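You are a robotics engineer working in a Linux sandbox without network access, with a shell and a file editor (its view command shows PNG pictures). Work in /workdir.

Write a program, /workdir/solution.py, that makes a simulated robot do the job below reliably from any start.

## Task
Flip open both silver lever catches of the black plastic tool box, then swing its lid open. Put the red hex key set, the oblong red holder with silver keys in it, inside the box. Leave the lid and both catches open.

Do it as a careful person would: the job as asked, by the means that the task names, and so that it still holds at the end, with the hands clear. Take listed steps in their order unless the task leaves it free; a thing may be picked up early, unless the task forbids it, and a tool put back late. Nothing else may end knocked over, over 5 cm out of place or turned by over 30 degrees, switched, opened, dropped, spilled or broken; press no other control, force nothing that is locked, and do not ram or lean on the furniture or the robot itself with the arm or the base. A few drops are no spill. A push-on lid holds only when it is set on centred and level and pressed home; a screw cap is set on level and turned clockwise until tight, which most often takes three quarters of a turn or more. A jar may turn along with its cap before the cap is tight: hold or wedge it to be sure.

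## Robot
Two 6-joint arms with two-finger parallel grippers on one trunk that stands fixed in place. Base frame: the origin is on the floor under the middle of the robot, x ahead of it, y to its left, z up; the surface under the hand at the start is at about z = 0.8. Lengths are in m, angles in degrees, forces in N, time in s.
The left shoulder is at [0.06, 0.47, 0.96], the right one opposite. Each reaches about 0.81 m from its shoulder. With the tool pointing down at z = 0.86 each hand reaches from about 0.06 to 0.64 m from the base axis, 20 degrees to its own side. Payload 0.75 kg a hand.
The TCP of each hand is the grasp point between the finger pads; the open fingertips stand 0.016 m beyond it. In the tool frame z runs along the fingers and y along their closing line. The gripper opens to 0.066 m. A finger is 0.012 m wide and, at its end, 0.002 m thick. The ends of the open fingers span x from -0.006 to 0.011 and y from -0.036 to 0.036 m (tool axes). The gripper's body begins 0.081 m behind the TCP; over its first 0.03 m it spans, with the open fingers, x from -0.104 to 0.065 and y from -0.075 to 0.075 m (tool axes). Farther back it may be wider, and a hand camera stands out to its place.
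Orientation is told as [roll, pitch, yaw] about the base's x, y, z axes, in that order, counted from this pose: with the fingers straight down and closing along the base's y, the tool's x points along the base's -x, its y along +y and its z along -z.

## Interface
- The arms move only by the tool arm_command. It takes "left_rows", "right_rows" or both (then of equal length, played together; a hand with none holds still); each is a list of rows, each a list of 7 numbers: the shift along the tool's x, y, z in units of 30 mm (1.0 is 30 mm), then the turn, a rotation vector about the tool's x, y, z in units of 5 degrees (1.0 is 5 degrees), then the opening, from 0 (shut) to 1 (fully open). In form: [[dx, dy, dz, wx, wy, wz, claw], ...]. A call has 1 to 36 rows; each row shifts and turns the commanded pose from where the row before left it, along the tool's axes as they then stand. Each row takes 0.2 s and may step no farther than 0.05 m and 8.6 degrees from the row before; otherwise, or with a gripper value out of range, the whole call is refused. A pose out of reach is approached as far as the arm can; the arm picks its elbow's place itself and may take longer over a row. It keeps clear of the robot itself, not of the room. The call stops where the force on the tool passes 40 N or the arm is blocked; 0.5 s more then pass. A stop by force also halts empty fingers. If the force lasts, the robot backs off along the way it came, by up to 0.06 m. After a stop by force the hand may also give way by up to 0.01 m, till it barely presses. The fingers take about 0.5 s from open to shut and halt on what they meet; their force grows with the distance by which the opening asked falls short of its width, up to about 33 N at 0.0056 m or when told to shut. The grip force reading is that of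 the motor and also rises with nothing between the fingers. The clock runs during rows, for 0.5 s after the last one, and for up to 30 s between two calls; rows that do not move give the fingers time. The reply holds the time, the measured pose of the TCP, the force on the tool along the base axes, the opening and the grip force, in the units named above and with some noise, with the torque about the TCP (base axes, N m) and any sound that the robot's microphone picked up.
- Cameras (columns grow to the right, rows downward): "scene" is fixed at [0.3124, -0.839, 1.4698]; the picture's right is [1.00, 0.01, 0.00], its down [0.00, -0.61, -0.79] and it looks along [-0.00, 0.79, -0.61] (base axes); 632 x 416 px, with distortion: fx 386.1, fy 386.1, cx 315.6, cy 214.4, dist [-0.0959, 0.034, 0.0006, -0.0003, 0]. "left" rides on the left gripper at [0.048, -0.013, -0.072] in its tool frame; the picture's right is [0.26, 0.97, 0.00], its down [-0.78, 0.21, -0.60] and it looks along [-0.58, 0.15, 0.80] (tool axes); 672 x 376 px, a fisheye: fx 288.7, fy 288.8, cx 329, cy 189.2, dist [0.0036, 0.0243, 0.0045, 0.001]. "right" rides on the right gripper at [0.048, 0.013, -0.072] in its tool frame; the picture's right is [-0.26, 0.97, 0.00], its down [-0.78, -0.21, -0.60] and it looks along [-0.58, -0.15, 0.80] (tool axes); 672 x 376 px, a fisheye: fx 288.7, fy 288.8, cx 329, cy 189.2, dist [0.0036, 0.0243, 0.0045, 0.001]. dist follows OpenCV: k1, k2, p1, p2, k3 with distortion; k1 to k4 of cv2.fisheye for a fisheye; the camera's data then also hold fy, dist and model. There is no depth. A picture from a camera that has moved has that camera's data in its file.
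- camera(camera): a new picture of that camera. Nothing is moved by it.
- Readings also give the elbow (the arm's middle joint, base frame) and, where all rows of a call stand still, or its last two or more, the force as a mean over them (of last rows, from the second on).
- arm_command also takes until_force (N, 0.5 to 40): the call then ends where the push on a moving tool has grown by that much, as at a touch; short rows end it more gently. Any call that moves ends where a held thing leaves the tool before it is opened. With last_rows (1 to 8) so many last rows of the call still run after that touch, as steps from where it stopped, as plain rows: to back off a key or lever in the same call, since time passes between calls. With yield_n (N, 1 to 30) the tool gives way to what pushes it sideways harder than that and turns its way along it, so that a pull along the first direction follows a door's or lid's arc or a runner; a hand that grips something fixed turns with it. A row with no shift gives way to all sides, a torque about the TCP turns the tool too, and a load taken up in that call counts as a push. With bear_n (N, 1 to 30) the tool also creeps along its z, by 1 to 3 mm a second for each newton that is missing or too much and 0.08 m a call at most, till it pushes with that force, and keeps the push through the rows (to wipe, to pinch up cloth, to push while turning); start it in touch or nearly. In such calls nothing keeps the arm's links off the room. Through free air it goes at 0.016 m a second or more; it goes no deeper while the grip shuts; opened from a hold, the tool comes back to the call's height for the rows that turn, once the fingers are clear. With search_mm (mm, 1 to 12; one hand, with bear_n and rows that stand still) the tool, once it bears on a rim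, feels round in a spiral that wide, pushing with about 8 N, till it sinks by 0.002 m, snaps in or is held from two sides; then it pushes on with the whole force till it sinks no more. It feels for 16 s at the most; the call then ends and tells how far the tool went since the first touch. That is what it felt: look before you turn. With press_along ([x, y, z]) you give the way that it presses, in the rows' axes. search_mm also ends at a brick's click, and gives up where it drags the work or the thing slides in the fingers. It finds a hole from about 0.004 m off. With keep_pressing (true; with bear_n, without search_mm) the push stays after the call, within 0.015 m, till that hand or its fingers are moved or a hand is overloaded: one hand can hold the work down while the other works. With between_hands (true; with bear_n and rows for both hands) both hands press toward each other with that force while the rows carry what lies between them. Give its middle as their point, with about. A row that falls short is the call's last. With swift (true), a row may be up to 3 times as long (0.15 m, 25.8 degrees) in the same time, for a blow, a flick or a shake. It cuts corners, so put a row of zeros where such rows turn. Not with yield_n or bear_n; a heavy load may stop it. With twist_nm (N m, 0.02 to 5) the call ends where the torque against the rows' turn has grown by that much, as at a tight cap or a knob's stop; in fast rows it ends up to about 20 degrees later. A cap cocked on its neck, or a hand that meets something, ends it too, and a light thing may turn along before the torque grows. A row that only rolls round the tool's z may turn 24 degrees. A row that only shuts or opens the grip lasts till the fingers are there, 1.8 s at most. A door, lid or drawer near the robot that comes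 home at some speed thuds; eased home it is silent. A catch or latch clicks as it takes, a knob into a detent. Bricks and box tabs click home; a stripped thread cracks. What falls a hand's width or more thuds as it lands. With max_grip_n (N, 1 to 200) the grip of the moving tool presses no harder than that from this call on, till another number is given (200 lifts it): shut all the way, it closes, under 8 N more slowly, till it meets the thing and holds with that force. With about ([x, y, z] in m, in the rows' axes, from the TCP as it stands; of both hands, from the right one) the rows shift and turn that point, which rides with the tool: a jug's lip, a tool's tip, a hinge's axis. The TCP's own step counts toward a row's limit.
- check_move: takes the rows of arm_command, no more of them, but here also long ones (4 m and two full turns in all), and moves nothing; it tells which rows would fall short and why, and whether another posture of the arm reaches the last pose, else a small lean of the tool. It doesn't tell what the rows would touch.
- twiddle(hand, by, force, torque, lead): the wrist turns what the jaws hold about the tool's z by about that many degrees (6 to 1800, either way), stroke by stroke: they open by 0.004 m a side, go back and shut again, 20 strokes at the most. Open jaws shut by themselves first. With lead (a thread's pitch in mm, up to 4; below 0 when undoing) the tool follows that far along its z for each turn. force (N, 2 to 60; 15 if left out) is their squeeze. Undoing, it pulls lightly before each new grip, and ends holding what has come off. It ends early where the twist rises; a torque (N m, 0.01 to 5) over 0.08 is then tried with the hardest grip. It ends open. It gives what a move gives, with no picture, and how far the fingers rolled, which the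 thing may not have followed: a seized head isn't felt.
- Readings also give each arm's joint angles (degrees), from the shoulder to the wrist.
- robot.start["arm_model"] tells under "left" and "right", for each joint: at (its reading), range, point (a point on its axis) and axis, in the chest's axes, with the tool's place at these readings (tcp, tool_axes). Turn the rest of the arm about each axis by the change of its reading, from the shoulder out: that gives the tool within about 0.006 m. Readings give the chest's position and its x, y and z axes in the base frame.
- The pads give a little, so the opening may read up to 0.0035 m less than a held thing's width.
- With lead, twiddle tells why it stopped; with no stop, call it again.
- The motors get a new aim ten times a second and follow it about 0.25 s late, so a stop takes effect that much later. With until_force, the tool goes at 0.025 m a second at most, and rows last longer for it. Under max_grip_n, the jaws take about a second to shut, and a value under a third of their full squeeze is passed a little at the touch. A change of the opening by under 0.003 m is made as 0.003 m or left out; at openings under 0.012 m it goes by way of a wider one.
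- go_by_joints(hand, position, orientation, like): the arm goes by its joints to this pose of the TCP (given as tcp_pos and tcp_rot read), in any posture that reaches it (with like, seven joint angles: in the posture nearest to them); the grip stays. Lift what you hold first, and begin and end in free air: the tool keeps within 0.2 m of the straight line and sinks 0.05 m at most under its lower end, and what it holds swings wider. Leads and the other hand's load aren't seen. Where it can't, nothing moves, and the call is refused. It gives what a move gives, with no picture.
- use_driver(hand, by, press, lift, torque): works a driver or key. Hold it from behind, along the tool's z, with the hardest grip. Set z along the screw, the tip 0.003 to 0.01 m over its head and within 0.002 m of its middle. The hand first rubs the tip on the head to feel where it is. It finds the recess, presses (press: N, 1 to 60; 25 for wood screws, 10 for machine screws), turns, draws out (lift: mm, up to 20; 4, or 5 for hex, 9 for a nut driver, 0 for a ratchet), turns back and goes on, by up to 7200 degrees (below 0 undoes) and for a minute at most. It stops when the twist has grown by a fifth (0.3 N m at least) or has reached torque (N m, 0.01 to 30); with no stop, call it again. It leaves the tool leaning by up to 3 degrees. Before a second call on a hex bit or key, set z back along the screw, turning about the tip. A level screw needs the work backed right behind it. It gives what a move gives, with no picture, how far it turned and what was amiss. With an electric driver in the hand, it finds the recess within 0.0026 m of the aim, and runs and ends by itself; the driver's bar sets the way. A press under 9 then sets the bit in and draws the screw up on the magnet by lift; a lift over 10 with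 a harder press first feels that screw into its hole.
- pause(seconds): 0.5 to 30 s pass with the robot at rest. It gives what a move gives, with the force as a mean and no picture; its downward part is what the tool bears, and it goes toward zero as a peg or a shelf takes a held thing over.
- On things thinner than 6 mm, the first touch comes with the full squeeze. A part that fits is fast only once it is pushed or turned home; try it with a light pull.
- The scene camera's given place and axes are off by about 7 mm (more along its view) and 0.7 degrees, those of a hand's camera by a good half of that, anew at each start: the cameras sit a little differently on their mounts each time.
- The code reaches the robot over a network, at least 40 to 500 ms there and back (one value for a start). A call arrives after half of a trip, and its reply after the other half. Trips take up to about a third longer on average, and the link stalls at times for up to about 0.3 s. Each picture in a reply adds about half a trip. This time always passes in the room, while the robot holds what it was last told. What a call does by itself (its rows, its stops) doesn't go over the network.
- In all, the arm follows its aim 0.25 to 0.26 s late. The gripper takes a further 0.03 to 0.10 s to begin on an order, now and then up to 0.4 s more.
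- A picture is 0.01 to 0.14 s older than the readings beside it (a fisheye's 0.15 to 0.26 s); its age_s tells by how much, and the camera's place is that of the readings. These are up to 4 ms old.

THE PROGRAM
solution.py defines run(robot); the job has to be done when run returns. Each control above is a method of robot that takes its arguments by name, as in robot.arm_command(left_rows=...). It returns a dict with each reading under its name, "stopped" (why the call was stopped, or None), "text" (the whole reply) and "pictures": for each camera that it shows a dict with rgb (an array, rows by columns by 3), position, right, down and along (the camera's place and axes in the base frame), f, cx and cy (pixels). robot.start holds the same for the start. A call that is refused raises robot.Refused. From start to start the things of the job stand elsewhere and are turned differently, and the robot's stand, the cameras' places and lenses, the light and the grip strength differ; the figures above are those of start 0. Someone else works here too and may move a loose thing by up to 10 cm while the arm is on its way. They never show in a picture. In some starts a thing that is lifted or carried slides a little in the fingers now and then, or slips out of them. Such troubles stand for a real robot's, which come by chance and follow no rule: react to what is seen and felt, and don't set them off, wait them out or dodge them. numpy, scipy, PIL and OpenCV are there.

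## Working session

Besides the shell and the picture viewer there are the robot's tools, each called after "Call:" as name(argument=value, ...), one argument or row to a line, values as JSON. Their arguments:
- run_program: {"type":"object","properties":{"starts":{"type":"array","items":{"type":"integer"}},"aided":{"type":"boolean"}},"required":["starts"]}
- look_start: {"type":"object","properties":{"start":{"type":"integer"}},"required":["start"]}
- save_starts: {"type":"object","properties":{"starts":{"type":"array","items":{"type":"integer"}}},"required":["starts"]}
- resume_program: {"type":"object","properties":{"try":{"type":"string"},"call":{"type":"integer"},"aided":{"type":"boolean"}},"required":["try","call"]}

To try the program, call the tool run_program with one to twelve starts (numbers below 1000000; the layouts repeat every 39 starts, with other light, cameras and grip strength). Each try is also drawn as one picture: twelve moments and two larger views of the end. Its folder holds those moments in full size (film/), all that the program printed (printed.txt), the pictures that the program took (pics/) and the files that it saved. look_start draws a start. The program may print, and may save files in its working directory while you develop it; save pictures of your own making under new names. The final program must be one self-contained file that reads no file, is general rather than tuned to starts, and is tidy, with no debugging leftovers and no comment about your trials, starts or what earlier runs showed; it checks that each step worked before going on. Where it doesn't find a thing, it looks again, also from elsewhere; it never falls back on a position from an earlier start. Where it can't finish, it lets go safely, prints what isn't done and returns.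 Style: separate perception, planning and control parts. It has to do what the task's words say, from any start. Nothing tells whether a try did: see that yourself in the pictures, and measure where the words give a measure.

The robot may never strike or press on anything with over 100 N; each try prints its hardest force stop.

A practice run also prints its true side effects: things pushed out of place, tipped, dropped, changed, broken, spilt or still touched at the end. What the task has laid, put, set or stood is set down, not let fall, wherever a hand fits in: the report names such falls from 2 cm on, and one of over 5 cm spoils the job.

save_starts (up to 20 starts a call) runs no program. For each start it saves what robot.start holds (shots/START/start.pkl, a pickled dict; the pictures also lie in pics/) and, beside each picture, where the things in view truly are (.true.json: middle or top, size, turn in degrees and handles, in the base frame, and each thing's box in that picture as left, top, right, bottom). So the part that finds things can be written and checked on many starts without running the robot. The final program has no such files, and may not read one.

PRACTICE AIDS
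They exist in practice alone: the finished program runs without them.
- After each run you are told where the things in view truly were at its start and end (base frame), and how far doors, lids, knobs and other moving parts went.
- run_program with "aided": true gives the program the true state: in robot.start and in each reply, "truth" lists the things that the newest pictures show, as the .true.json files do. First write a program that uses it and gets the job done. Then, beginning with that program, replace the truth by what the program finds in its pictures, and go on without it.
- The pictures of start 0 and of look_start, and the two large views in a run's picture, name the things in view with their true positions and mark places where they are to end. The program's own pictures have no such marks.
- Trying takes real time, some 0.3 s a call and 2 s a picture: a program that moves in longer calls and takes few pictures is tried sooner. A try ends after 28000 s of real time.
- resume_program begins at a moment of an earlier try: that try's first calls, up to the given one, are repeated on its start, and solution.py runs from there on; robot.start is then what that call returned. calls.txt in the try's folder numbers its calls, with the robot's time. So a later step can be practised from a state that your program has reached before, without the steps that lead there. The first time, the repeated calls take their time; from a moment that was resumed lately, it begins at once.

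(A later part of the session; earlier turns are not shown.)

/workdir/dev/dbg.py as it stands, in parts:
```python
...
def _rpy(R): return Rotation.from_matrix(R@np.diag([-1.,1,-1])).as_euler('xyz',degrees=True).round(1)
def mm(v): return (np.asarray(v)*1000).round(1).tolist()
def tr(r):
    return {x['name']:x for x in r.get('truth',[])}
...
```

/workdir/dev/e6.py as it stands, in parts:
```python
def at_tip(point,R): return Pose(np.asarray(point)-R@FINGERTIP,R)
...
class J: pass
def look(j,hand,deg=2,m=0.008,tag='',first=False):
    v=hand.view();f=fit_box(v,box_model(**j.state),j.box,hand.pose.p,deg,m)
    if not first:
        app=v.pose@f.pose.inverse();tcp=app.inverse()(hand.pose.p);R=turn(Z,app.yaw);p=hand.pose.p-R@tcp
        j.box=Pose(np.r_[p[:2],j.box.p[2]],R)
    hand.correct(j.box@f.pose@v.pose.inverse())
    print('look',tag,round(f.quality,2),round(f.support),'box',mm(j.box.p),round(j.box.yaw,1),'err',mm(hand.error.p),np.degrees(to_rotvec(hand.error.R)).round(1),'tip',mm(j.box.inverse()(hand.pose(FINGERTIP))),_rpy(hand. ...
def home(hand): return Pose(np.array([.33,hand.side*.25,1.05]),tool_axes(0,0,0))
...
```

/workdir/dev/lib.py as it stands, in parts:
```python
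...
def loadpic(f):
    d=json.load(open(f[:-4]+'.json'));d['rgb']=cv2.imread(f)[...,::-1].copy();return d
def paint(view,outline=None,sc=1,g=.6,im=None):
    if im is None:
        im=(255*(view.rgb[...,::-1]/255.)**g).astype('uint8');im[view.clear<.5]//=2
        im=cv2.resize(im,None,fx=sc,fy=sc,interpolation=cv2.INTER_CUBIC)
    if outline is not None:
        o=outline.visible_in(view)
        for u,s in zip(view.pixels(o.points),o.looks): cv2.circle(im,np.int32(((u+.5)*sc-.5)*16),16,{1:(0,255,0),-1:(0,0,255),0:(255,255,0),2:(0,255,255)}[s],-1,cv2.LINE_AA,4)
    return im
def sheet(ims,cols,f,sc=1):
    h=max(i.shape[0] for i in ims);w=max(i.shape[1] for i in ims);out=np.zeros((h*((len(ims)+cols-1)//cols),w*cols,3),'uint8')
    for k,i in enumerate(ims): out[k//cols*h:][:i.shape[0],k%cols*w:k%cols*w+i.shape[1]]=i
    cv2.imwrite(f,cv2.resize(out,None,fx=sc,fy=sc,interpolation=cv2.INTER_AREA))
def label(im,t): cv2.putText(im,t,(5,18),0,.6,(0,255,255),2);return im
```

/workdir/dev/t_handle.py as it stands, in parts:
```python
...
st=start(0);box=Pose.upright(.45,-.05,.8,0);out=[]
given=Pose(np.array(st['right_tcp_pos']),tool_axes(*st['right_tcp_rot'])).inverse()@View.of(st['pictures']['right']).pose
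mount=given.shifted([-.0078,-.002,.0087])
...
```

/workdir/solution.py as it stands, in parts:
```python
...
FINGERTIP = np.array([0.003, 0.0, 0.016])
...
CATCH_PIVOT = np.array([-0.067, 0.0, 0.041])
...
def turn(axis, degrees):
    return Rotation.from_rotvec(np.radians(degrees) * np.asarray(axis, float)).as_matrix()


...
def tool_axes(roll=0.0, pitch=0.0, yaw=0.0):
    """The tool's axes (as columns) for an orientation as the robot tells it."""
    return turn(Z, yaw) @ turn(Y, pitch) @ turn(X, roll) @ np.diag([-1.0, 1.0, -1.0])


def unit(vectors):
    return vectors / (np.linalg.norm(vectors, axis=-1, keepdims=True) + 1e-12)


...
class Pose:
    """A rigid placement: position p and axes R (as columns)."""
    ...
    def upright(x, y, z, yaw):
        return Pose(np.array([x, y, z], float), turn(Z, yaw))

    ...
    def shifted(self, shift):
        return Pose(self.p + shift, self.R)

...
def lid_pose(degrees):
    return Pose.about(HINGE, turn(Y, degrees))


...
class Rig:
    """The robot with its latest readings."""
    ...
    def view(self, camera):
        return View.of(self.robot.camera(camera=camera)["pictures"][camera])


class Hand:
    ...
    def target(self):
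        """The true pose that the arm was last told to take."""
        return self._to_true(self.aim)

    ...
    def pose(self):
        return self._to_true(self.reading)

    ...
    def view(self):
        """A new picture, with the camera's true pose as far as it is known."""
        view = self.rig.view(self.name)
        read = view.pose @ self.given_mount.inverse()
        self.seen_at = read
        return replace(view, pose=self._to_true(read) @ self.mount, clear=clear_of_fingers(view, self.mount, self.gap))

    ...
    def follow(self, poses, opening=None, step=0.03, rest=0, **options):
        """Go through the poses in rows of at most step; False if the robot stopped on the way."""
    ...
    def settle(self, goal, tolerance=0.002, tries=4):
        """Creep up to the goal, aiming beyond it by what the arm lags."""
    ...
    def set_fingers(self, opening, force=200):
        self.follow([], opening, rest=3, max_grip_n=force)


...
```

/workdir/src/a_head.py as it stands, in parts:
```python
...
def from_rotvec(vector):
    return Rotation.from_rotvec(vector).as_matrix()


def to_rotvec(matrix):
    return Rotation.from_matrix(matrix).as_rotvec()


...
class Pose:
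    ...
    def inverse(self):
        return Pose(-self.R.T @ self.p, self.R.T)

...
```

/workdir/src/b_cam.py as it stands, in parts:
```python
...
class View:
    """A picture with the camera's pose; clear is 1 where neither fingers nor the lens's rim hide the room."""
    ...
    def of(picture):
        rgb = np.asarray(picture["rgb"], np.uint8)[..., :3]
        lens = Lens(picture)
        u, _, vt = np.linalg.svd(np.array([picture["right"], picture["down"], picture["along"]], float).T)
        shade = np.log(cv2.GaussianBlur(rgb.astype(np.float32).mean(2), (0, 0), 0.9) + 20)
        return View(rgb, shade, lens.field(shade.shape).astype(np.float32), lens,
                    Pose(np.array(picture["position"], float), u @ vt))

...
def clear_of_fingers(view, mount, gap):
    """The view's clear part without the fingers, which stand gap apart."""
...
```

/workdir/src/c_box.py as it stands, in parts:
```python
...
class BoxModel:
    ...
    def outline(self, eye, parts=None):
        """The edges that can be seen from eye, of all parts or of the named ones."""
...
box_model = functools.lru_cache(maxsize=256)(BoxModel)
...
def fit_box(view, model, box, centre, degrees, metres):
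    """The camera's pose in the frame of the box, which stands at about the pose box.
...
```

View /workdir/view/a.png

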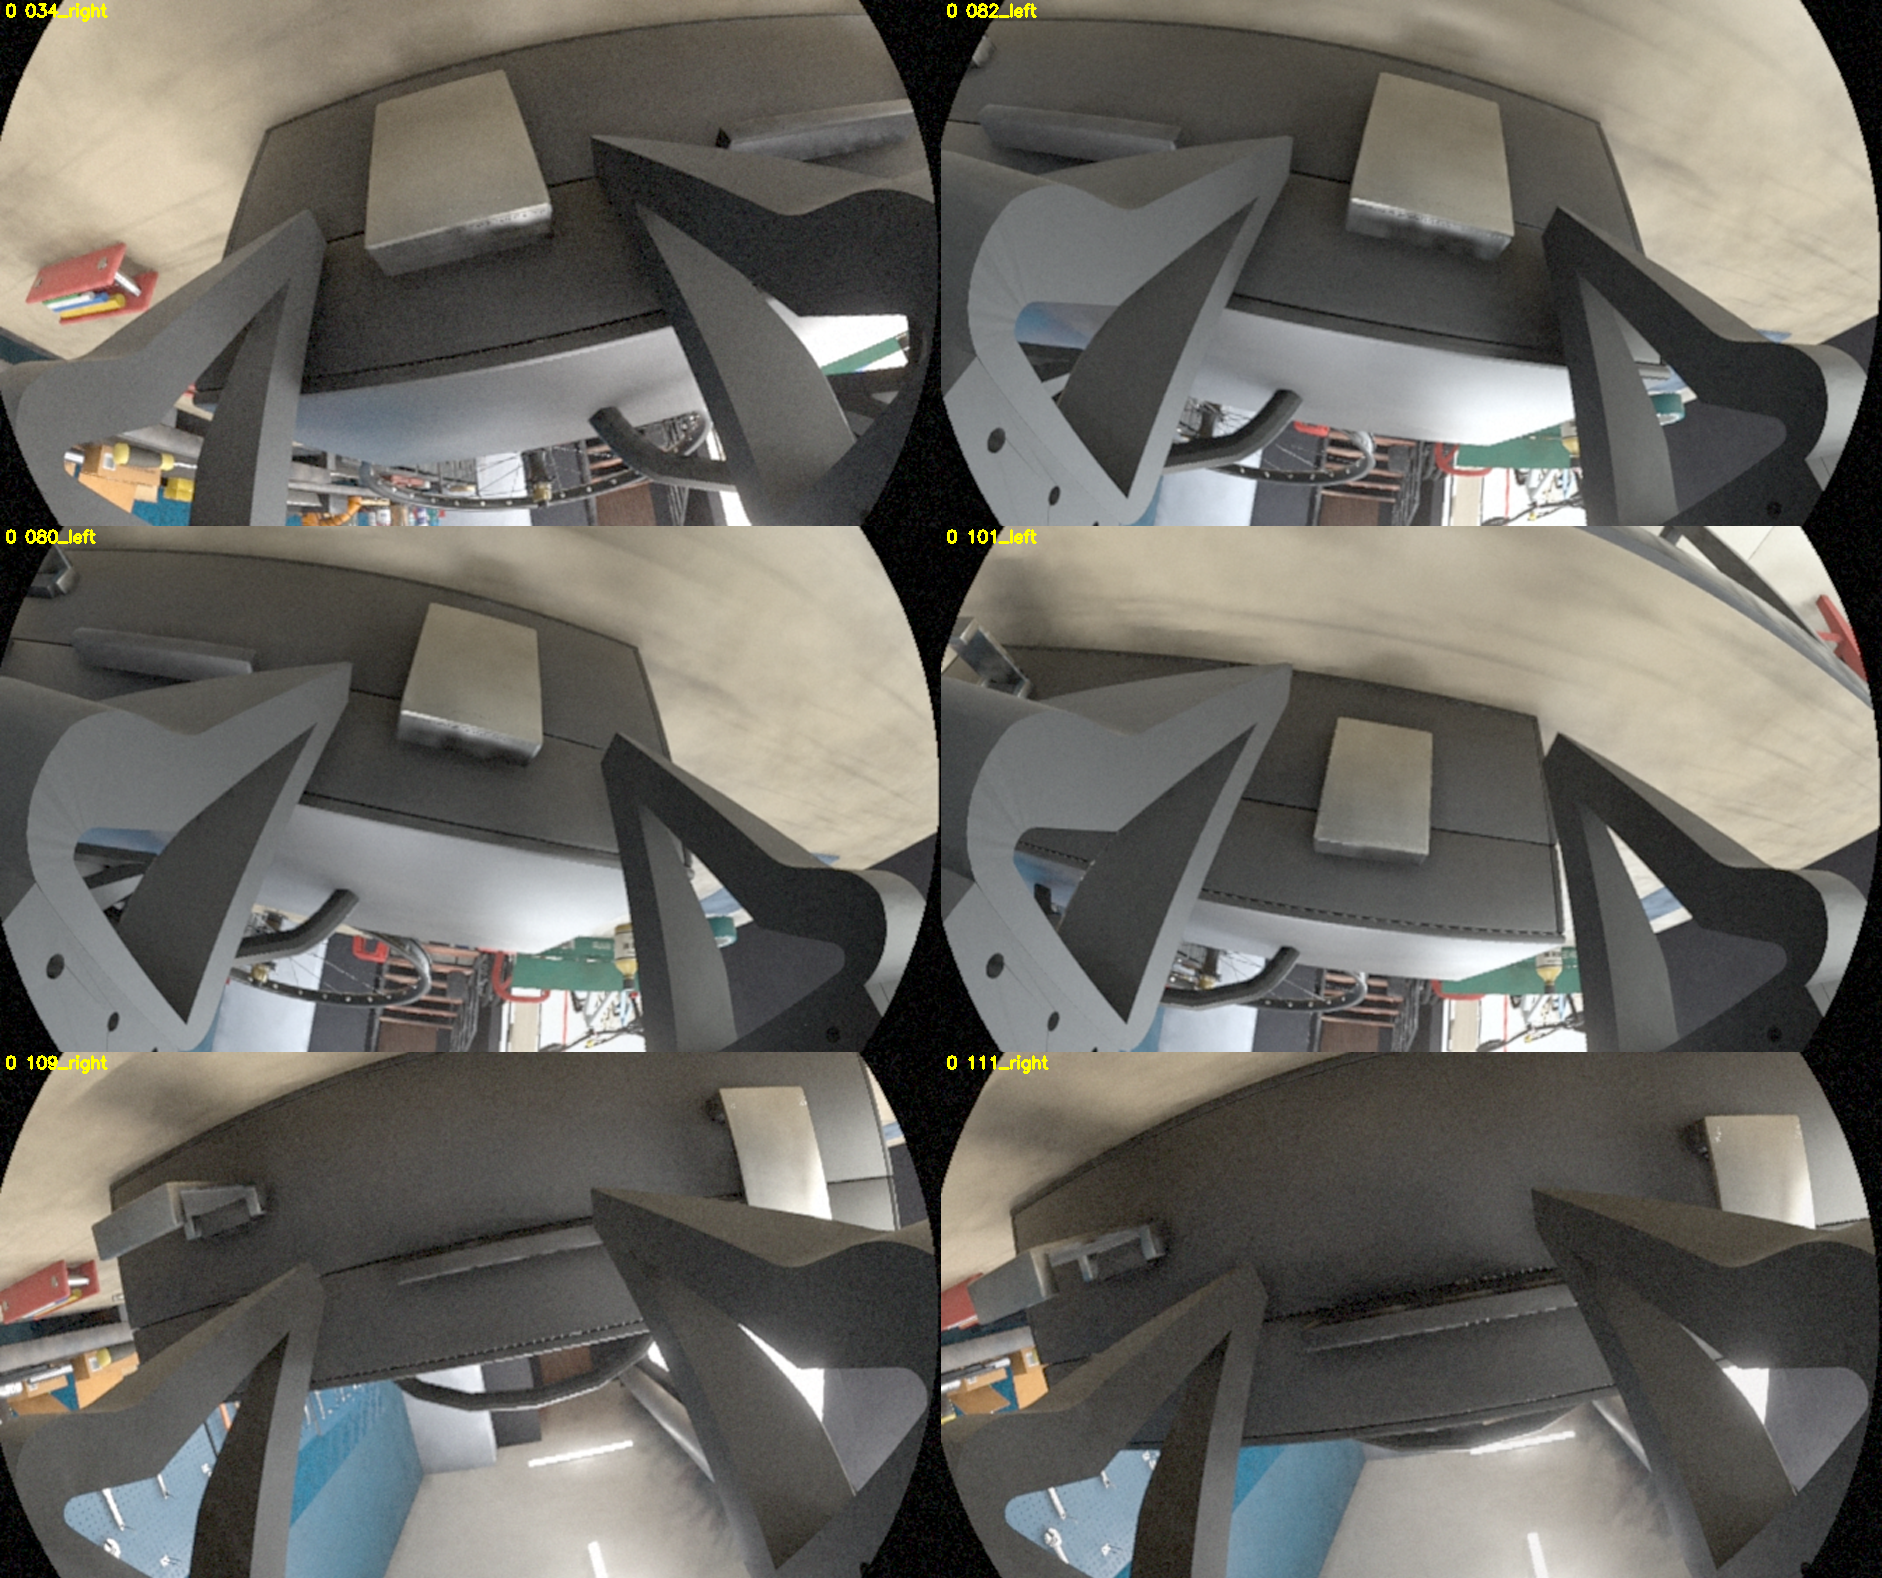

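```bash
cd /workdir; cat > dev/e7.py <<'E'
import builtins as _b
def print(*a): _b.print(' '.join(map(str,a)).replace(', ',','))
def run(robot):
    for h in('right','left'):
        if h not in robot.start.get('pictures',{}): robot.start.setdefault('pictures',{})[h]=robot.camera(camera=h)['pictures'][h]
    rig=Rig(robot);hand=rig.hands['left'];other=rig.hands['right'];hand.opening=0;other.opening=0
    start=hand.pose;o0=other.pose.p;pinch=start(np.array([0.003,0,0.012]));arm=np.array([-.075,0,.079])-CATCH_PIVOT;lead=.010;last=0
    pivot=pinch-arm
    for k in range(30):
        now=hand.pose(np.array([0.003,0,0.012]))-pivot-(other.pose.p-o0)*[1,1,0];ang=np.degrees(np.arctan2(-now[0],now[2])-np.arctan2(-arm[0],arm[2]))
        if ang-last<4: lead+=.004
        print('   ang',round(ang),'r',mm(np.hypot(now[0],now[2])),'lead',mm(lead),'rot',_rpy(hand.pose.R),_rpy(hand.aim.R),rig.readings['left_ft_torque'],'other',mm(other.pose.p-o0))
        if ang>74 or lead>.045 or hand.gap<.03: break
        last=ang;r=turn(-Y,ang)@arm;t=unit(np.cross(-Y,turn(-Y,ang+5)@arm));R=turn(-Y,min(ang+lead*600,45))@start.R
        if not hand.follow([Pose(pivot+(other.pose.p-o0)*[1,1,0]+r+lead*t-R@[.003,0,.012],R)],step=.006): break
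    rig.view('scene')
E
cat src/[a-f]_*.py dev/dbg.py dev/e7.py > solution.py
```

```text
(no output)
```

Call:
resume_program(
  try="008_start0",
  call=70,
  aided=true,
)

```text
start 0: the program ran to its end; ended at 106 s after 12 calls; force stops 0; side effects: tool case lid is still touched; tool case catch left is still touched; picture: runs/009_start0/film.png
truly, at the start (base frame, m): left tool box catch middle [0.378, 0.045, 0.865], turned to 0.0 degrees (shut 0.0, open 80.0); right tool box catch middle [0.378, -0.145, 0.865], turned to 0.0 degrees (shut 0.0, open 80.0); tool box lid middle [0.448, -0.05, 0.9], turned to -0.0 degrees (shut 0.0, open 105.0); hex key set middle [0.427, -0.404, 0.814], turned 84.0 degrees; tool box middle [0.45, -0.05, 0.837], turned -90.0 degrees; shop rag middle [0.625, 0.452, 0.801], its own corners [[0.521, 0.494, 0.801], [0.522, 0.494, 0.803], [0.721, 0.503, 0.802], [0.72, 0.506, 0.801]], 52% lying open
truly, at the end (base frame, m): left tool box catch middle [0.343, 0.051, 0.84], turned to 80.0 degrees (shut 0.0, open 80.0); right tool box catch middle [0.348, -0.139, 0.84], turned to 80.0 degrees (shut 0.0, open 80.0); tool box lid middle [0.435, -0.041, 0.9], turned to -0.0 degrees (shut 0.0, open 105.0); hex key set middle [0.427, -0.404, 0.814], turned 84.0 degrees; tool box middle [0.437, -0.041, 0.837], turned -88.0 degrees; spoke middle [0.548, 0.044, 0.802], turned 176.0 degrees; spoke middle [0.562, 0.034, 0.802], turned 4.0 degrees; spoke middle [0.576, 0.035, 0.802], turned 177.0 degrees; spoke middle [0.589, 0.018, 0.802], turned 4.0 degrees; spoke middle [0.604, 0.047, 0.802], turned 5.0 degrees; spoke middle [0.617, 0.029, 0.802], turned 4.0 degrees; spoke middle [0.631, 0.036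, 0.802], turned 177.0 degrees; spoke middle [0.645, 0.028, 0.802], turned 177.0 degrees; spoke middle [0.66, 0.022, 0.802], turned 178.0 degrees; spoke middle [0.674, 0.024, 0.802], turned 178.0 degrees; spoke middle [0.686, 0.033, 0.802], turned 178.0 degrees
truly, parts that move: left tool box catch turns from 0 (shut) to 80 (open) degrees: 0 at the start, 0 to 80 on the way, 80 at the end; right tool box catch turns from 0 (shut) to 80 (open) degrees: 0 at the start, 0 to 80 on the way, 80 at the end; tool box lid turns from 0 (shut) to 105 (open) degrees: -0 at the start, -0 to -0 on the way, -0 at the end
1.2 -19.9  -1.7] [  1.2 -19.9  -1.7] [0.13,0.44,0.08] other [0.0,0.0,0.0]
  [95.9 l n=3] p=[383.1,52.0,888.9] lag=[-12.6,-0.9,-3.6] F=[12.9,-14.5,8.3] g=0.0358/33.0   R=80.0 L=0.1 lid=-0.0 box=[450,-49,837],-91 hex=[427,-404,814],84
   ang 0 r 38.4 lead 18.0 rot [  0.9 -29.3  -1.1] [  1.5 -28.3  -1.8] [0.39,0.28,0.28] other [-0.7,0.0,-0.8]
  [96.7 l n=1] p=[379.8,52.1,888.7] lag=[-14.3,-1.0,-4.7] F=[15.2,-15.4,7.3] g=0.0358/32.7   R=80.0 L=0.2 lid=-0.0 box=[448,-49,837],-91 hex=[427,-404,814],84
   ang 1 r 38.6 lead 22.0 rot [  0.8 -32.1  -0.7] [  1.6 -30.7  -1.9] [0.28,0.25,0.38] other [-2.5,0.4,-1.6]
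  [97.8 l n=2] p=[375.8,53.3,888.6] lag=[-17.4,-1.8,-6.7] F=[17.1,-16.6,6.7] g=0.0356/32.8   R=80.0 L=0.2 lid=-0.0 box=[446,-47,837],-90 hex=[427,-404,814],84
   ang 2 r 38.9 lead 26.0 rot [  0.6 -35.9  -0.2] [  1.7 -34.4  -1.9] [0.15,0.13,0.48] other [-5.0,2.0,-1.7]
  [98.8 l n=2] p=[370.0,55.4,888.4] lag=[-19.1,-2.3,-8.6] F=[18.8,-18.5,6.1] g=0.0354/33.1   R=80.0 L=0.2 lid=-0.0 box=[441,-44,837],-89 hex=[427,-404,814],84
   ang 5 r 39.4 lead 30.0 rot [  0.3 -39.5   0.1] [  1.9 -37.8  -2. ] [0.36,0.1,0.71] other [-8.5,4.7,-1.7]
  [99.9 l n=2] p=[363.5,56.8,887.7] lag=[-21.8,-1.0,-11.1] F=[21.7,-20.2,6.5] g=0.0356/33.1   R=80.0 L=0.3 lid=-0.0 box=[438,-42,837],-88 hex=[427,-404,814],84
   ang 7 r 39.8 lead 34.0 rot [  0.  -44.6   0.4] [  2.1 -42.4  -2.2] [0.21,0.01,0.62] other [-12.3,7.5,-1.9]
  [101.0 l n=2] p=[354.3,59.4,887.1] lag=[-22.1,-0.8,-14.4] F=[22.9,-13.1,5.5] g=0.0356/33.4   R=80.0 L=0.3 lid=-0.0 box=[432,-37,837],-87 hex=[427,-404,814],84
   ang 11 r 40.8 lead 38.0 rot [ -0.3 -49.4   0.8] [  2.4 -47.3  -2.4] [-0.12,0.14,0.2] other [-17.7,11.8,-1.8]
  [102.2 l n=3] p=[330.1,59.3,877.9] lag=[-9.4,3.6,-10.9] F=[8.0,-7.2,7.5] g=0.0358/32.9   R=80.0 L=29.1 lid=-0.0 box=[428,-35,837],-86 hex=[427,-404,814],84
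   ang 39 r 46.5 lead 38.0 rot [  2.4 -54.7  -3.4] [  2.8 -53.6  -2.7] [0.3,0.11,-0.13] other [-20.5,13.9,-2.0]
  [103.9 l n=5] p=[318.0,57.5,853.6] lag=[-4.5,7.5,-13.7] F=[4.3,-8.1,10.5] g=0.0362/32.2   R=80.0 L=67.1 lid=-0.0 box=[430,-36,837],-87 hex=[427,-404,814],84
   ang 70 r 48.6 lead 38.0 rot [  2.5 -66.2  -3.5] [  4.  -64.9  -3.8] [0.33,0.14,0.2] other [-19.1,12.7,-2.3]
  [105.5 l n=5] p=[326.9,55.2,840.6] lag=[-1.0,8.6,-26.1] F=[-9.4,15.8,26.1] g=0.0344/32.7   R=80.0 L=80.0 lid=-0.0 box=[437,-41,837],-88 hex=[427,-404,814],84
   ang 86 r 46.3 lead 38.0 rot [ -0.3 -67.2  -0.8] [  4.  -64.9  -3.8] [0.04,0.09,-0.17] other [-12.3,7.6,-2.1]
```

```bash
cd /workdir; tail -3 runs/009_start0/calls.txt; python3 - <<'E'
import re
st=[l for l in open('/workdir/runs/008_start0/printed.txt') if l.startswith('STATE')][0][6:]
st=st[:st.index(')]')+2]
e6=open('/workdir/dev/e6.py').read()
head=e6[:e6.index('def run(robot)')]
open('/workdir/dev/e8.py','w').write(head+'SAVED='+st+'''
def restore(robot):
    for h in('right','left'):
        if h not in robot.start.get('pictures',{}): robot.start.setdefault('pictures',{})[h]=robot.camera(camera=h)['pictures'][h]
    j=J();j.rig=rig=Rig(robot);j.state={'right':80,'left':80}
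    for n,mp,mR,ep,eR in SAVED:
        h=rig.hands[n];h.mount=Pose(np.array(mp),np.array(mR));h.error=Pose(np.array(ep)*[1,1,0],np.array(eR))
    return j
def run(robot):
    j=restore(robot);rig=j.rig;L,R=rig.hands['left'],rig.hands['right'];L.opening=R.opening=0
    L.follow([L.target.shifted([0,-.008,.024])],step=.01);L.set_fingers(1);L.aim=L.reading
    L.follow([L.pose.shifted([-.01,0,.07]),home(L)])
    R.follow([R.target.shifted([0,0,.034])],step=.01);R.set_fingers(1);R.aim=R.reading
    R.follow([R.pose.shifted(-.08*R.pose.R[:,2]+[0,0,.02]),home(R)])
    r=robot.camera(camera='scene');b=tr(r)['tool box'];j.box=Pose.upright(*b['centre'][:2],.8,b['yaw']+90)
    hand=R
    g=at_tip([-.0665,0,.066],tool_axes(0,-62,0))
    hand.follow([j.box@g.shifted([-.04,-.0,.12])],1,rest=2);look(j,hand,3,.01,'lid far')
    hand.follow([j.box@g.shifted([-.05,0,.05])],1,rest=2);look(j,hand,2,.006,'lid mid')
    hand.settle(j.box@g.shifted([-.022,0,0]),.003);hand.view()
    hand.set_fingers(.5);hand.settle(j.box@g,.002);hand.view();j.rig.view('scene')
    for a in range(4,45,4):
        hand.follow([(j.box@Pose(lid_pose(a)(g(FINGERTIP))-g.R@FINGERTIP,g.R))],step=.01)
    hand.view();j.rig.view('scene')
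    hand.follow([hand.target.shifted([0,0,-.04])],step=.01,rest=4);hand.view();j.rig.view('scene')
''')
E
cat src/[a-f]_*.py dev/dbg.py dev/e8.py > solution.py
```

```text
80 103.9 s arm_command
81 105.5 s arm_command
82 105.7 s camera
```

Call:
resume_program(
  try="009_start0",
  call=82,
  aided=true,
)

```text
start 0: the program ran to its end; ended at 146 s after 37 calls; force stops 0; side effects: none; picture: runs/010_start0/film.png
truly, at the start (base frame, m): left tool box catch middle [0.378, 0.045, 0.865], turned to 0.0 degrees (shut 0.0, open 80.0); right tool box catch middle [0.378, -0.145, 0.865], turned to 0.0 degrees (shut 0.0, open 80.0); tool box lid middle [0.448, -0.05, 0.9], turned to -0.0 degrees (shut 0.0, open 105.0); hex key set middle [0.427, -0.404, 0.814], turned 84.0 degrees; tool box middle [0.45, -0.05, 0.837], turned -90.0 degrees; shop rag middle [0.625, 0.452, 0.801], its own corners [[0.521, 0.494, 0.801], [0.522, 0.494, 0.803], [0.721, 0.503, 0.802], [0.72, 0.506, 0.801]], 52% lying open
truly, at the end (base frame, m): left tool box catch middle [0.336, 0.041, 0.84], turned to 80.0 degrees (shut 0.0, open 80.0); right tool box catch middle [0.342, -0.149, 0.84], turned to 80.0 degrees (shut 0.0, open 80.0); tool box lid middle [0.429, -0.051, 0.9], turned to -0.0 degrees (shut 0.0, open 105.0); hex key set middle [0.427, -0.404, 0.814], turned 84.0 degrees; tool box top [0.431, -0.051, 0.804], turned -88.0 degrees; tool box middle [0.43, -0.051, 0.837], turned -88.0 degrees; spoke middle [0.548, 0.044, 0.802], turned 176.0 degrees; spoke middle [0.562, 0.034, 0.802], turned 4.0 degrees; spoke middle [0.576, 0.035, 0.802], turned 177.0 degrees; spoke middle [0.589, 0.018, 0.802], turned 4.0 degrees; spoke middle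 [0.604, 0.047, 0.802], turned 5.0 degrees; spoke middle [0.617, 0.029, 0.802], turned 4.0 degrees; spoke middle [0.631, 0.036, 0.802], turned 177.0 degrees; spoke middle [0.645, 0.028, 0.802], turned 177.0 degrees; spoke middle [0.66, 0.022, 0.802], turned 178.0 degrees; spoke middle [0.674, 0.024, 0.802], turned 178.0 degrees
truly, parts that move: left tool box catch turns from 0 (shut) to 80 (open) degrees: 0 at the start, 0 to 80 on the way, 80 at the end; right tool box catch turns from 0 (shut) to 80 (open) degrees: 0 at the start, 0 to 80 on the way, 80 at the end; tool box lid turns from 0 (shut) to 105 (open) degrees: -0 at the start, -0 to 0.1 on the way, -0 at the end
128.6 r n=2] p=[328.6,-52.2,884.1] lag=[5.3,5.2,5.2] F=[-3.4,-13.4,3.2] g=0.066/0.1   R=80.0 L=80.0 lid=-0.0 box=[420,-52,837],-90 hex=[427,-404,814],84
  [130.3 r n=3] p=[329.1,-51.9,884.3] lag=[4.8,4.9,5.0] F=[-2.9,-12.8,3.2] g=0.033/0.0   R=80.0 L=80.0 lid=-0.0 box=[420,-52,837],-90 hex=[427,-404,814],84
  [131.5 r n=3] p=[347.8,-52.7,883.8] lag=[7.2,5.3,5.9] F=[-7.5,-15.0,2.1] g=0.0332/0.4   R=80.0 L=80.0 lid=-0.0 box=[428,-52,837],-88 hex=[427,-404,814],84
  [132.6 r n=2] p=[349.7,-51.8,883.9] lag=[7.7,4.8,6.6] F=[-7.0,-16.3,3.3] g=0.0332/0.6   R=80.0 L=80.0 lid=0.1 box=[430,-51,837],-88 hex=[427,-404,814],84
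  [133.9 r n=1] p=[348.4,-53.5,881.9] lag=[1.8,1.2,11.8] F=[4.5,11.5,-2.9] g=0.033/0.1   R=80.0 L=80.0 lid=-0.0 box=[430,-51,837],-88 hex=[427,-404,814],84
  [134.7 r n=1] p=[347.6,-54.9,884.3] lag=[3.3,2.6,18.5] F=[4.6,10.6,-9.3] g=0.033/0.1   R=80.0 L=80.0 lid=-0.0 box=[430,-51,837],-88 hex=[427,-404,814],84
  [135.6 r n=1] p=[347.4,-55.0,891.2] lag=[4.8,2.7,20.7] F=[3.1,9.6,-8.8] g=0.033/0.1   R=80.0 L=80.0 lid=-0.0 box=[430,-51,837],-88 hex=[427,-404,814],84
  [136.4 r n=1] p=[349.2,-56.2,899.1] lag=[4.9,4.0,21.7] F=[-0.2,-2.1,-8.0] g=0.033/0.0   R=80.0 L=80.0 lid=-0.0 box=[430,-51,837],-88 hex=[427,-404,814],84
  [137.3 r n=1] p=[351.0,-55.8,907.2] lag=[5.7,3.6,22.3] F=[-0.5,-3.3,-8.5] g=0.033/0.0   R=80.0 L=80.0 lid=-0.0 box=[430,-51,837],-88 hex=[427,-404,814],84
  [138.1 r n=1] p=[353.8,-55.5,915.3] lag=[6.0,3.4,22.8] F=[-0.8,-4.0,-8.7] g=0.033/0.0   R=80.0 L=80.0 lid=-0.0 box=[430,-51,837],-88 hex=[427,-404,814],84
  [139.0 r n=1] p=[356.7,-54.6,924.1] lag=[6.9,2.5,22.3] F=[-1.4,-3.2,-8.0] g=0.033/0.0   R=80.0 L=80.0 lid=-0.0 box=[430,-51,837],-88 hex=[427,-404,814],84
  [139.8 r n=1] p=[362.4,-54.3,933.1] lag=[5.5,2.3,21.3] F=[-1.2,-2.3,-8.7] g=0.033/0.0   R=80.0 L=80.0 lid=-0.0 box=[430,-51,837],-88 hex=[427,-404,814],84
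  [140.7 r n=1] p=[368.1,-54.3,940.1] lag=[4.7,2.4,22.0] F=[-2.0,-3.0,-8.8] g=0.033/0.1   R=80.0 L=80.0 lid=-0.0 box=[430,-51,837],-88 hex=[427,-404,814],84
  [141.5 r n=1] p=[372.6,-53.3,947.1] lag=[5.5,1.5,22.4] F=[-2.7,-1.6,-9.5] g=0.033/0.1   R=80.0 L=80.0 lid=-0.0 box=[430,-51,837],-88 hex=[427,-404,814],84
  [142.4 r n=1] p=[379.0,-53.4,953.8] lag=[5.0,1.7,22.6] F=[-3.2,-1.7,-7.5] g=0.033/0.0   R=80.0 L=80.0 lid=-0.0 box=[430,-51,837],-88 hex=[427,-404,814],84
  [145.2 r n=9] p=[380.8,-51.7,936.8] lag=[3.2,-0.0,-0.4] F=[0.9,5.0,4.5] g=0.033/0.0   R=80.0 L=80.0 lid=-0.0 box=[430,-51,837],-88 hex=[427,-404,814],84
```

```bash
cd /workdir; sed 's/ hex=.*//' runs/010*/printed.txt | cut -c1-190 | head -20
```

```text
  [107.4 l n=3] p=[327.5,55.1,840.1] lag=[-0.6,-7.9,24.6] F=[-6.2,9.6,6.5] g=0.0342/33.2   R=80.0 L=80.0 lid=-0.0 box=[437,-42,837],-88
  [109.3 l n=3] p=[327.5,55.2,840.1] lag=[-0.6,-8.0,24.6] F=[0.1,0.7,-0.3] g=0.066/0.1   R=80.0 L=80.0 lid=-0.0 box=[437,-42,837],-88
  [112.5 l n=13] p=[336.3,253.0,1041.9] lag=[-1.9,-0.6,8.1] F=[-5.1,4.6,-7.6] g=0.066/0.0   R=80.0 L=80.0 lid=-0.0 box=[437,-42,837],-88
  [114.0 r n=4] p=[440.0,-69.8,920.1] lag=[0.3,9.4,33.7] F=[-8.1,-3.9,1.0] g=0.0092/33.0   R=80.0 L=80.0 lid=-0.0 box=[437,-50,837],-89
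  [115.7 r n=3] p=[448.7,-73.3,930.5] lag=[-8.4,12.9,23.3] F=[-0.2,-0.3,3.1] g=0.0656/0.0   R=80.0 L=80.0 lid=-0.0 box=[421,-52,837],-89
  [119.9 r n=18] p=[340.9,-253.0,1042.4] lag=[-3.4,-3.6,7.6] F=[13.2,9.7,3.9] g=0.066/0.1   R=80.0 L=80.0 lid=-0.0 box=[420,-52,837],-90
  [123.0 r n=11] p=[305.5,-62.8,989.7] lag=[2.8,4.2,6.5] F=[-1.4,-16.4,-0.6] g=0.066/0.1   R=80.0 L=80.0 lid=-0.0 box=[420,-52,837],-90
look lid far 0.52 68 box [414.5,-42.3,800.0] 1.4 err [-7.4,6.7,-11.5] [ 1.3  3.9 -2. ] tip [-104.6,-11.7,167.3] [ -5.9 -58.4   5.8]
  [125.1 r n=5] p=[290.5,-54.7,937.8] lag=[2.2,2.6,-0.1] F=[0.5,3.7,5.9] g=0.066/0.2   R=80.0 L=80.0 lid=-0.0 box=[420,-52,837],-90
look lid mid 0.49 93 box [422.0,-44.3,800.0] 1.0 err [-7.4,6.6,-8.5] [ 1.9  3.7 -2. ] tip [-126.2,-1.1,119.2] [  0.8 -61.9   1. ]
  [127.6 r n=7] p=[324.7,-55.8,879.8] lag=[5.7,5.7,4.7] F=[-4.3,-13.7,4.1] g=0.066/0.1   R=80.0 L=80.0 lid=-0.0 box=[420,-52,837],-90
  [128.6 r n=2] p=[328.6,-52.2,884.1] lag=[5.3,5.2,5.2] F=[-3.4,-13.4,3.2] g=0.066/0.1   R=80.0 L=80.0 lid=-0.0 box=[420,-52,837],-90
  [130.3 r n=3] p=[329.1,-51.9,884.3] lag=[4.8,4.9,5.0] F=[-2.9,-12.8,3.2] g=0.033/0.0   R=80.0 L=80.0 lid=-0.0 box=[420,-52,837],-90
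  [131.5 r n=3] p=[347.8,-52.7,883.8] lag=[7.2,5.3,5.9] F=[-7.5,-15.0,2.1] g=0.0332/0.4   R=80.0 L=80.0 lid=-0.0 box=[428,-52,837],-88
  [132.6 r n=2] p=[349.7,-51.8,883.9] lag=[7.7,4.8,6.6] F=[-7.0,-16.3,3.3] g=0.0332/0.6   R=80.0 L=80.0 lid=0.1 box=[430,-51,837],-88
  [133.9 r n=1] p=[348.4,-53.5,881.9] lag=[1.8,1.2,11.8] F=[4.5,11.5,-2.9] g=0.033/0.1   R=80.0 L=80.0 lid=-0.0 box=[430,-51,837],-88
  [134.7 r n=1] p=[347.6,-54.9,884.3] lag=[3.3,2.6,18.5] F=[4.6,10.6,-9.3] g=0.033/0.1   R=80.0 L=80.0 lid=-0.0 box=[430,-51,837],-88
  [135.6 r n=1] p=[347.4,-55.0,891.2] lag=[4.8,2.7,20.7] F=[3.1,9.6,-8.8] g=0.033/0.1   R=80.0 L=80.0 lid=-0.0 box=[430,-51,837],-88
  [136.4 r n=1] p=[349.2,-56.2,899.1] lag=[4.9,4.0,21.7] F=[-0.2,-2.1,-8.0] g=0.033/0.0   R=80.0 L=80.0 lid=-0.0 box=[430,-51,837],-88
  [137.3 r n=1] p=[351.0,-55.8,907.2] lag=[5.7,3.6,22.3] F=[-0.5,-3.3,-8.5] g=0.033/0.0   R=80.0 L=80.0 lid=-0.0 box=[430,-51,837],-88
```

```bash
cd /workdir; ls runs/010_start0/pics | grep png | tr '\n' ' '; cd dev; cat > t1.py <<'E'
from lib import *
import sys
fs=sorted(glob.glob('/workdir/runs/010_start0/pics/*_right.png'))
print(fs)
mount=Pose(np.array([0.04049432410855351,0.011633829205703005,-0.06482186070279525]),np.array([[-0.263660960184581,-0.771637973956263,-0.5788417186271388],[0.9644978840299154,-0.22025532416303317,-0.14571006787334018],[-0.015057548816493745,-0.59670966920816,0.8023159233725381]]))
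st=start(0);given=Pose(np.array(st['right_tcp_pos']),tool_axes(*st['right_tcp_rot'])).inverse()@View.of(st['pictures']['right']).pose
ims=[]
for f,gap,box in zip(fs[-6:-2],(.066,.066,.066,.033),[Pose.upright(.42,-.052,.8,0)]*3+[Pose.upright(.43,-.051,.8,2)]):
    v=View.of(loadpic(f));read=v.pose@given.inverse()
    true=Pose(read.p+[-.007,.006,0],from_rotvec(np.radians([3,1.5,-1]))@read.R)
    v=replace(v,pose=true@mount,clear=clear_of_fingers(v,mount,gap))
    m=box_model(0,80,80);ft=fit_box(v,m,box,true.p,3,.008)
    hand=ft.pose@mount.inverse()
    print(f[-14:],round(ft.quality,2),round(ft.support),(hand(FINGERTIP)*1000).round(1),((box(hand.p)-read.p)*1000).round(1),np.degrees(to_rotvec(box.R@hand.R@read.R.T)).round(1))
    w=replace(v,pose=ft.pose);ims.append(label(paint(w,m.outline(w.pose.p),1.4),f[-14:]))
sheet(ims,2,'/workdir/view/a.png')
E
rm -f ../view/a.png; python3 t1.py
```

```text
102_scene.png 103_right.png 104_left.png 113_scene.png 115_right.png 117_right.png 121_right.png 125_right.png 126_scene.png 139_right.png 140_scene.png 142_right.png 143_scene.png ['/workdir/runs/010_start0/pics/103_right.png', '/workdir/runs/010_start0/pics/115_right.png', '/workdir/runs/010_start0/pics/117_right.png', '/workdir/runs/010_start0/pics/121_right.png', '/workdir/runs/010_start0/pics/125_right.png', '/workdir/runs/010_start0/pics/139_right.png', '/workdir/runs/010_start0/pics/142_right.png']
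/115_right.png 0.51 68 [-107.4   -9.7  171.4] [-6.   1.1 -7.9] [ 1.6  4.1 -2.8]
/117_right.png 0.53 91 [-128.2   -2.   117.9] [-13.    0.  -10.9] [ 2.1  0.6 -2.9]
/121_right.png 0.5 68 [-87.9   1.   66.3] [-10.6   1.   -8.7] [ 2.   2.7 -3.3]
/125_right.png 0.48 53 [-76.9   1.6  66. ] [-10.6  -0.7  -8.3] [ 2.   2.4 -2.7]
```

View /workdir/view/a.png

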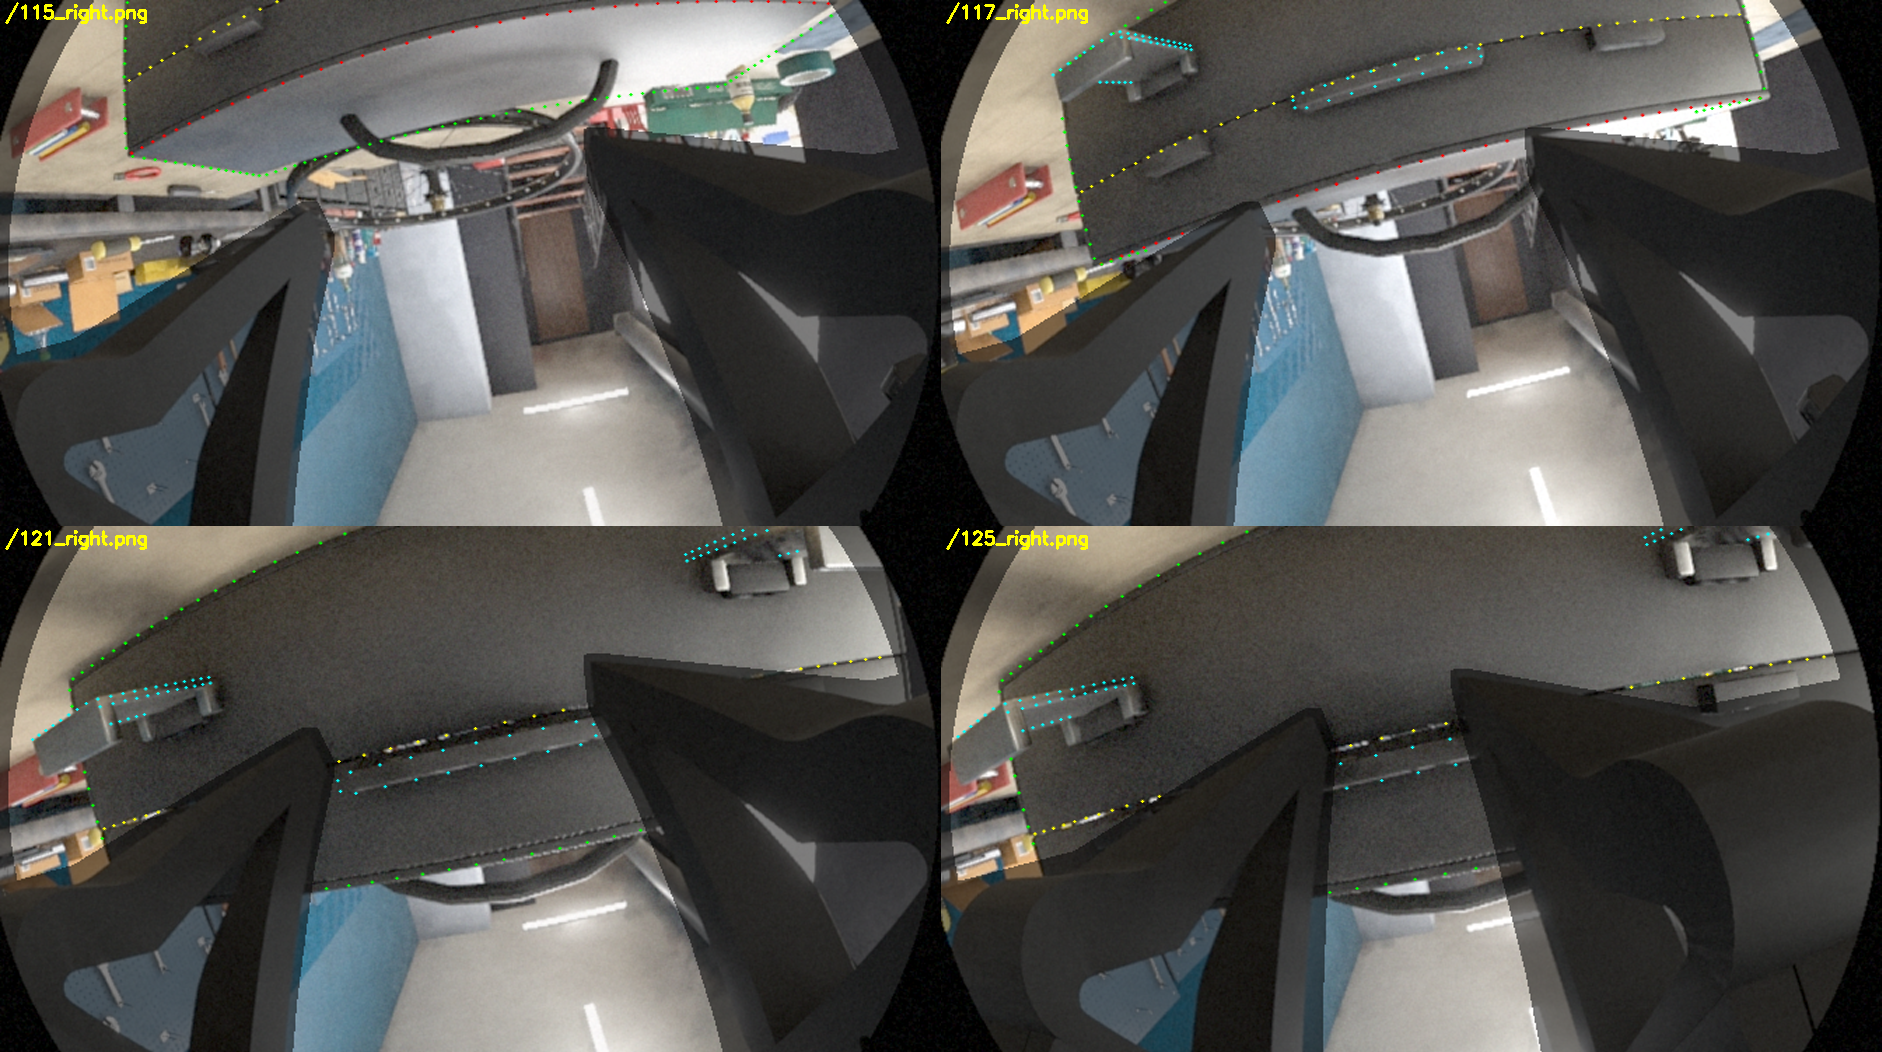

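```bash
cd /workdir; sed -n 90,97p runs/010_start0/calls.txt; sed -i 's/^FINGERTIP = .*/FINGERTIP = np.array([0.0, 0.0, 0.016])/' src/a_head.py; python3 - <<'E'
s=open('/workdir/dev/e8.py').read()
s=s[:s.index('def run(robot)')]+'''def run(robot):
    j=restore(robot);rig=j.rig;hand=rig.hands['right'];j.box=Pose.upright(.42,-.052,.8,0)
    g=at_tip([-.0645,0,.060],tool_axes(0,-62,0))
    look(j,hand,2,.008,'lid mid')
    hand.settle(j.box@g.shifted([-.025,0,0]),.003);look(j,hand,1.5,.005,'near')
    hand.set_fingers(.5);hand.settle(j.box@g,.002);look(j,hand,1.5,.005,'in');j.rig.view('scene')
    lag=hand.lag*[1,1,0]
    for a in range(4,57,4):
        hand.follow([(j.box@Pose(lid_pose(a)(g(FINGERTIP)+[min(a,20)*.0004,0,0])-g.R@FINGERTIP,g.R)).shifted(lag)],step=.01)
    hand.view();j.rig.view('scene')
    hand.follow([hand.target.shifted([0,0,-.04])],step=.01,rest=4);hand.view();j.rig.view('scene')
'''
open('/workdir/dev/e9.py','w').write(s)
E
cat src/[a-f]_*.py dev/dbg.py dev/e9.py > solution.py
```

```text
90 119.9 s arm_command
91 120.0 s camera
92 123.0 s arm_command
93 123.1 s camera
94 125.1 s arm_command
95 125.2 s camera
96 127.6 s arm_command
97 128.6 s arm_command
```

Call:
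resume_program(
  try="010_start0",
  call=95,
  aided=true,
)

```text
start 0: the program ran to its end; ended at 148 s after 28 calls; force stops 0; side effects: tool case lid is still touched; picture: runs/011_start0/film.png
truly, at the start (base frame, m): left tool box catch middle [0.378, 0.045, 0.865], turned to 0.0 degrees (shut 0.0, open 80.0); right tool box catch middle [0.378, -0.145, 0.865], turned to 0.0 degrees (shut 0.0, open 80.0); tool box lid middle [0.448, -0.05, 0.9], turned to -0.0 degrees (shut 0.0, open 105.0); hex key set middle [0.427, -0.404, 0.814], turned 84.0 degrees; tool box middle [0.45, -0.05, 0.837], turned -90.0 degrees; shop rag middle [0.625, 0.452, 0.801], its own corners [[0.521, 0.494, 0.801], [0.522, 0.494, 0.803], [0.721, 0.503, 0.802], [0.72, 0.506, 0.801]], 52% lying open
truly, at the end (base frame, m): left tool box catch middle [0.359, 0.048, 0.84], turned to 80.0 degrees (shut 0.0, open 80.0); right tool box catch middle [0.361, -0.142, 0.84], turned to 80.0 degrees (shut 0.0, open 80.0); tool box lid middle [0.476, -0.045, 0.931], turned to 32.5 degrees (shut 0.0, open 105.0); hex key set middle [0.427, -0.404, 0.814], turned 84.0 degrees; tool box middle [0.451, -0.046, 0.837], turned -89.0 degrees; spoke middle [0.548, 0.044, 0.802], turned 176.0 degrees; spoke middle [0.562, 0.034, 0.802], turned 4.0 degrees; spoke middle [0.576, 0.035, 0.802], turned 177.0 degrees; spoke middle [0.589, 0.018, 0.802], turned 4.0 degrees; spoke middle [0.604, 0.047, 0.802], turned 5.0 degrees; spoke middle [0.617, 0.029, 0.802], turned 4.0 degrees; spoke middle [0.631, 0.036, 0.802], turned 177.0 degrees; spoke middle [0.645, 0.028, 0.802], turned 177.0 degrees; spoke middle [0.66, 0.022, 0.802], turned 178.0 degrees; spoke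 middle [0.674, 0.024, 0.802], turned 178.0 degrees; spoke middle [0.686, 0.033, 0.802], turned 178.0 degrees
truly, parts that move: left tool box catch turns from 0 (shut) to 80 (open) degrees: 0 at the start, 0 to 80 on the way, 80 at the end; right tool box catch turns from 0 (shut) to 80 (open) degrees: 0 at the start, 0 to 80 on the way, 80 at the end; tool box lid turns from 0 (shut) to 105 (open) degrees: -0 at the start, -0 to 38.6 on the way, 32.5 at the end
4,814],84
look in 0.51 49 box [424.8,-39.6,800.0] 0.1 err [-7.5,6.6,-7.9] [ 2.3  2.3 -1.9] tip [-68.7,-1.7,59.2] [ -0.8 -62.    1.7]
  [133.8 r n=1] p=[354.3,-44.7,877.3] lag=[4.7,0.8,7.0] F=[-5.6,-17.0,3.5] g=0.0332/0.1   R=80.0 L=80.0 lid=1.1 box=[427,-50,837],-91 hex=[427,-404,814],84
  [134.7 r n=1] p=[355.7,-45.0,877.4] lag=[5.1,1.1,15.5] F=[-5.3,-10.4,-3.0] g=0.033/0.0   R=80.0 L=80.0 lid=1.3 box=[428,-50,837],-90 hex=[427,-404,814],84
  [135.5 r n=1] p=[357.5,-46.1,877.6] lag=[5.7,2.2,23.7] F=[-1.5,-2.6,-9.9] g=0.0328/0.1   R=80.0 L=80.0 lid=1.6 box=[430,-50,837],-90 hex=[427,-404,814],84
  [136.3 r n=1] p=[360.2,-46.9,883.6] lag=[6.0,3.0,25.8] F=[-3.3,-3.7,-9.7] g=0.0332/0.2   R=80.0 L=80.0 lid=4.1 box=[433,-50,837],-89 hex=[427,-404,814],84
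  [137.2 r n=1] p=[364.2,-46.4,891.2] lag=[5.4,2.5,26.0] F=[-4.5,-3.7,-9.5] g=0.0332/0.5   R=80.0 L=80.0 lid=7.4 box=[436,-50,837],-89 hex=[427,-404,814],84
  [138.0 r n=1] p=[366.6,-46.0,898.4] lag=[5.5,2.1,26.9] F=[-2.6,-3.5,-10.2] g=0.0332/0.5   R=80.0 L=80.0 lid=10.3 box=[437,-49,837],-89 hex=[427,-404,814],84
  [138.9 r n=1] p=[369.5,-44.9,906.5] lag=[5.7,1.0,26.6] F=[-2.7,-3.7,-9.7] g=0.0332/0.3   R=80.0 L=80.0 lid=13.7 box=[438,-48,837],-89 hex=[427,-404,814],84
  [139.7 r n=1] p=[372.6,-44.7,915.1] lag=[6.2,0.8,25.7] F=[-3.0,-4.4,-8.4] g=0.0332/0.3   R=80.0 L=80.0 lid=17.4 box=[439,-48,837],-89 hex=[427,-404,814],84
  [140.6 r n=1] p=[376.8,-43.8,922.9] lag=[6.1,-0.1,25.2] F=[-4.2,-3.3,-8.1] g=0.0332/0.2   R=80.0 L=80.0 lid=20.9 box=[440,-47,837],-90 hex=[427,-404,814],84
  [141.4 r n=1] p=[382.2,-42.9,930.2] lag=[5.4,-1.0,25.0] F=[-3.9,-3.1,-8.9] g=0.0332/0.1   R=80.0 L=80.0 lid=24.2 box=[442,-46,837],-90 hex=[427,-404,814],84
  [142.2 r n=1] p=[387.3,-42.8,937.3] lag=[5.4,-1.0,24.6] F=[-4.4,-2.9,-8.3] g=0.0332/0.5   R=80.0 L=80.0 lid=27.5 box=[444,-46,837],-90 hex=[427,-404,814],84
  [143.1 r n=1] p=[392.5,-42.6,943.9] lag=[5.7,-1.2,24.4] F=[-4.2,-2.7,-8.0] g=0.033/0.5   R=80.0 L=80.0 lid=31.0 box=[445,-46,837],-89 hex=[427,-404,814],84
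  [143.9 r n=1] p=[398.9,-42.1,948.9] lag=[5.3,-1.7,25.3] F=[-4.2,-1.7,-7.7] g=0.033/0.4   R=80.0 L=80.0 lid=34.5 box=[445,-46,837],-89 hex=[427,-404,814],84
  [144.8 r n=1] p=[406.0,-42.0,954.8] lag=[4.6,-1.8,24.9] F=[-3.6,-1.8,-7.6] g=0.033/0.7   R=80.0 L=80.0 lid=38.5 box=[445,-46,837],-89 hex=[427,-404,814],84
  [147.7 r n=9] p=[408.1,-39.8,940.4] lag=[2.5,-4.0,-0.7] F=[-1.5,3.9,4.6] g=0.0328/0.1   R=80.0 L=80.0 lid=32.6 box=[451,-46,837],-89 hex=[427,-404,814],84
```

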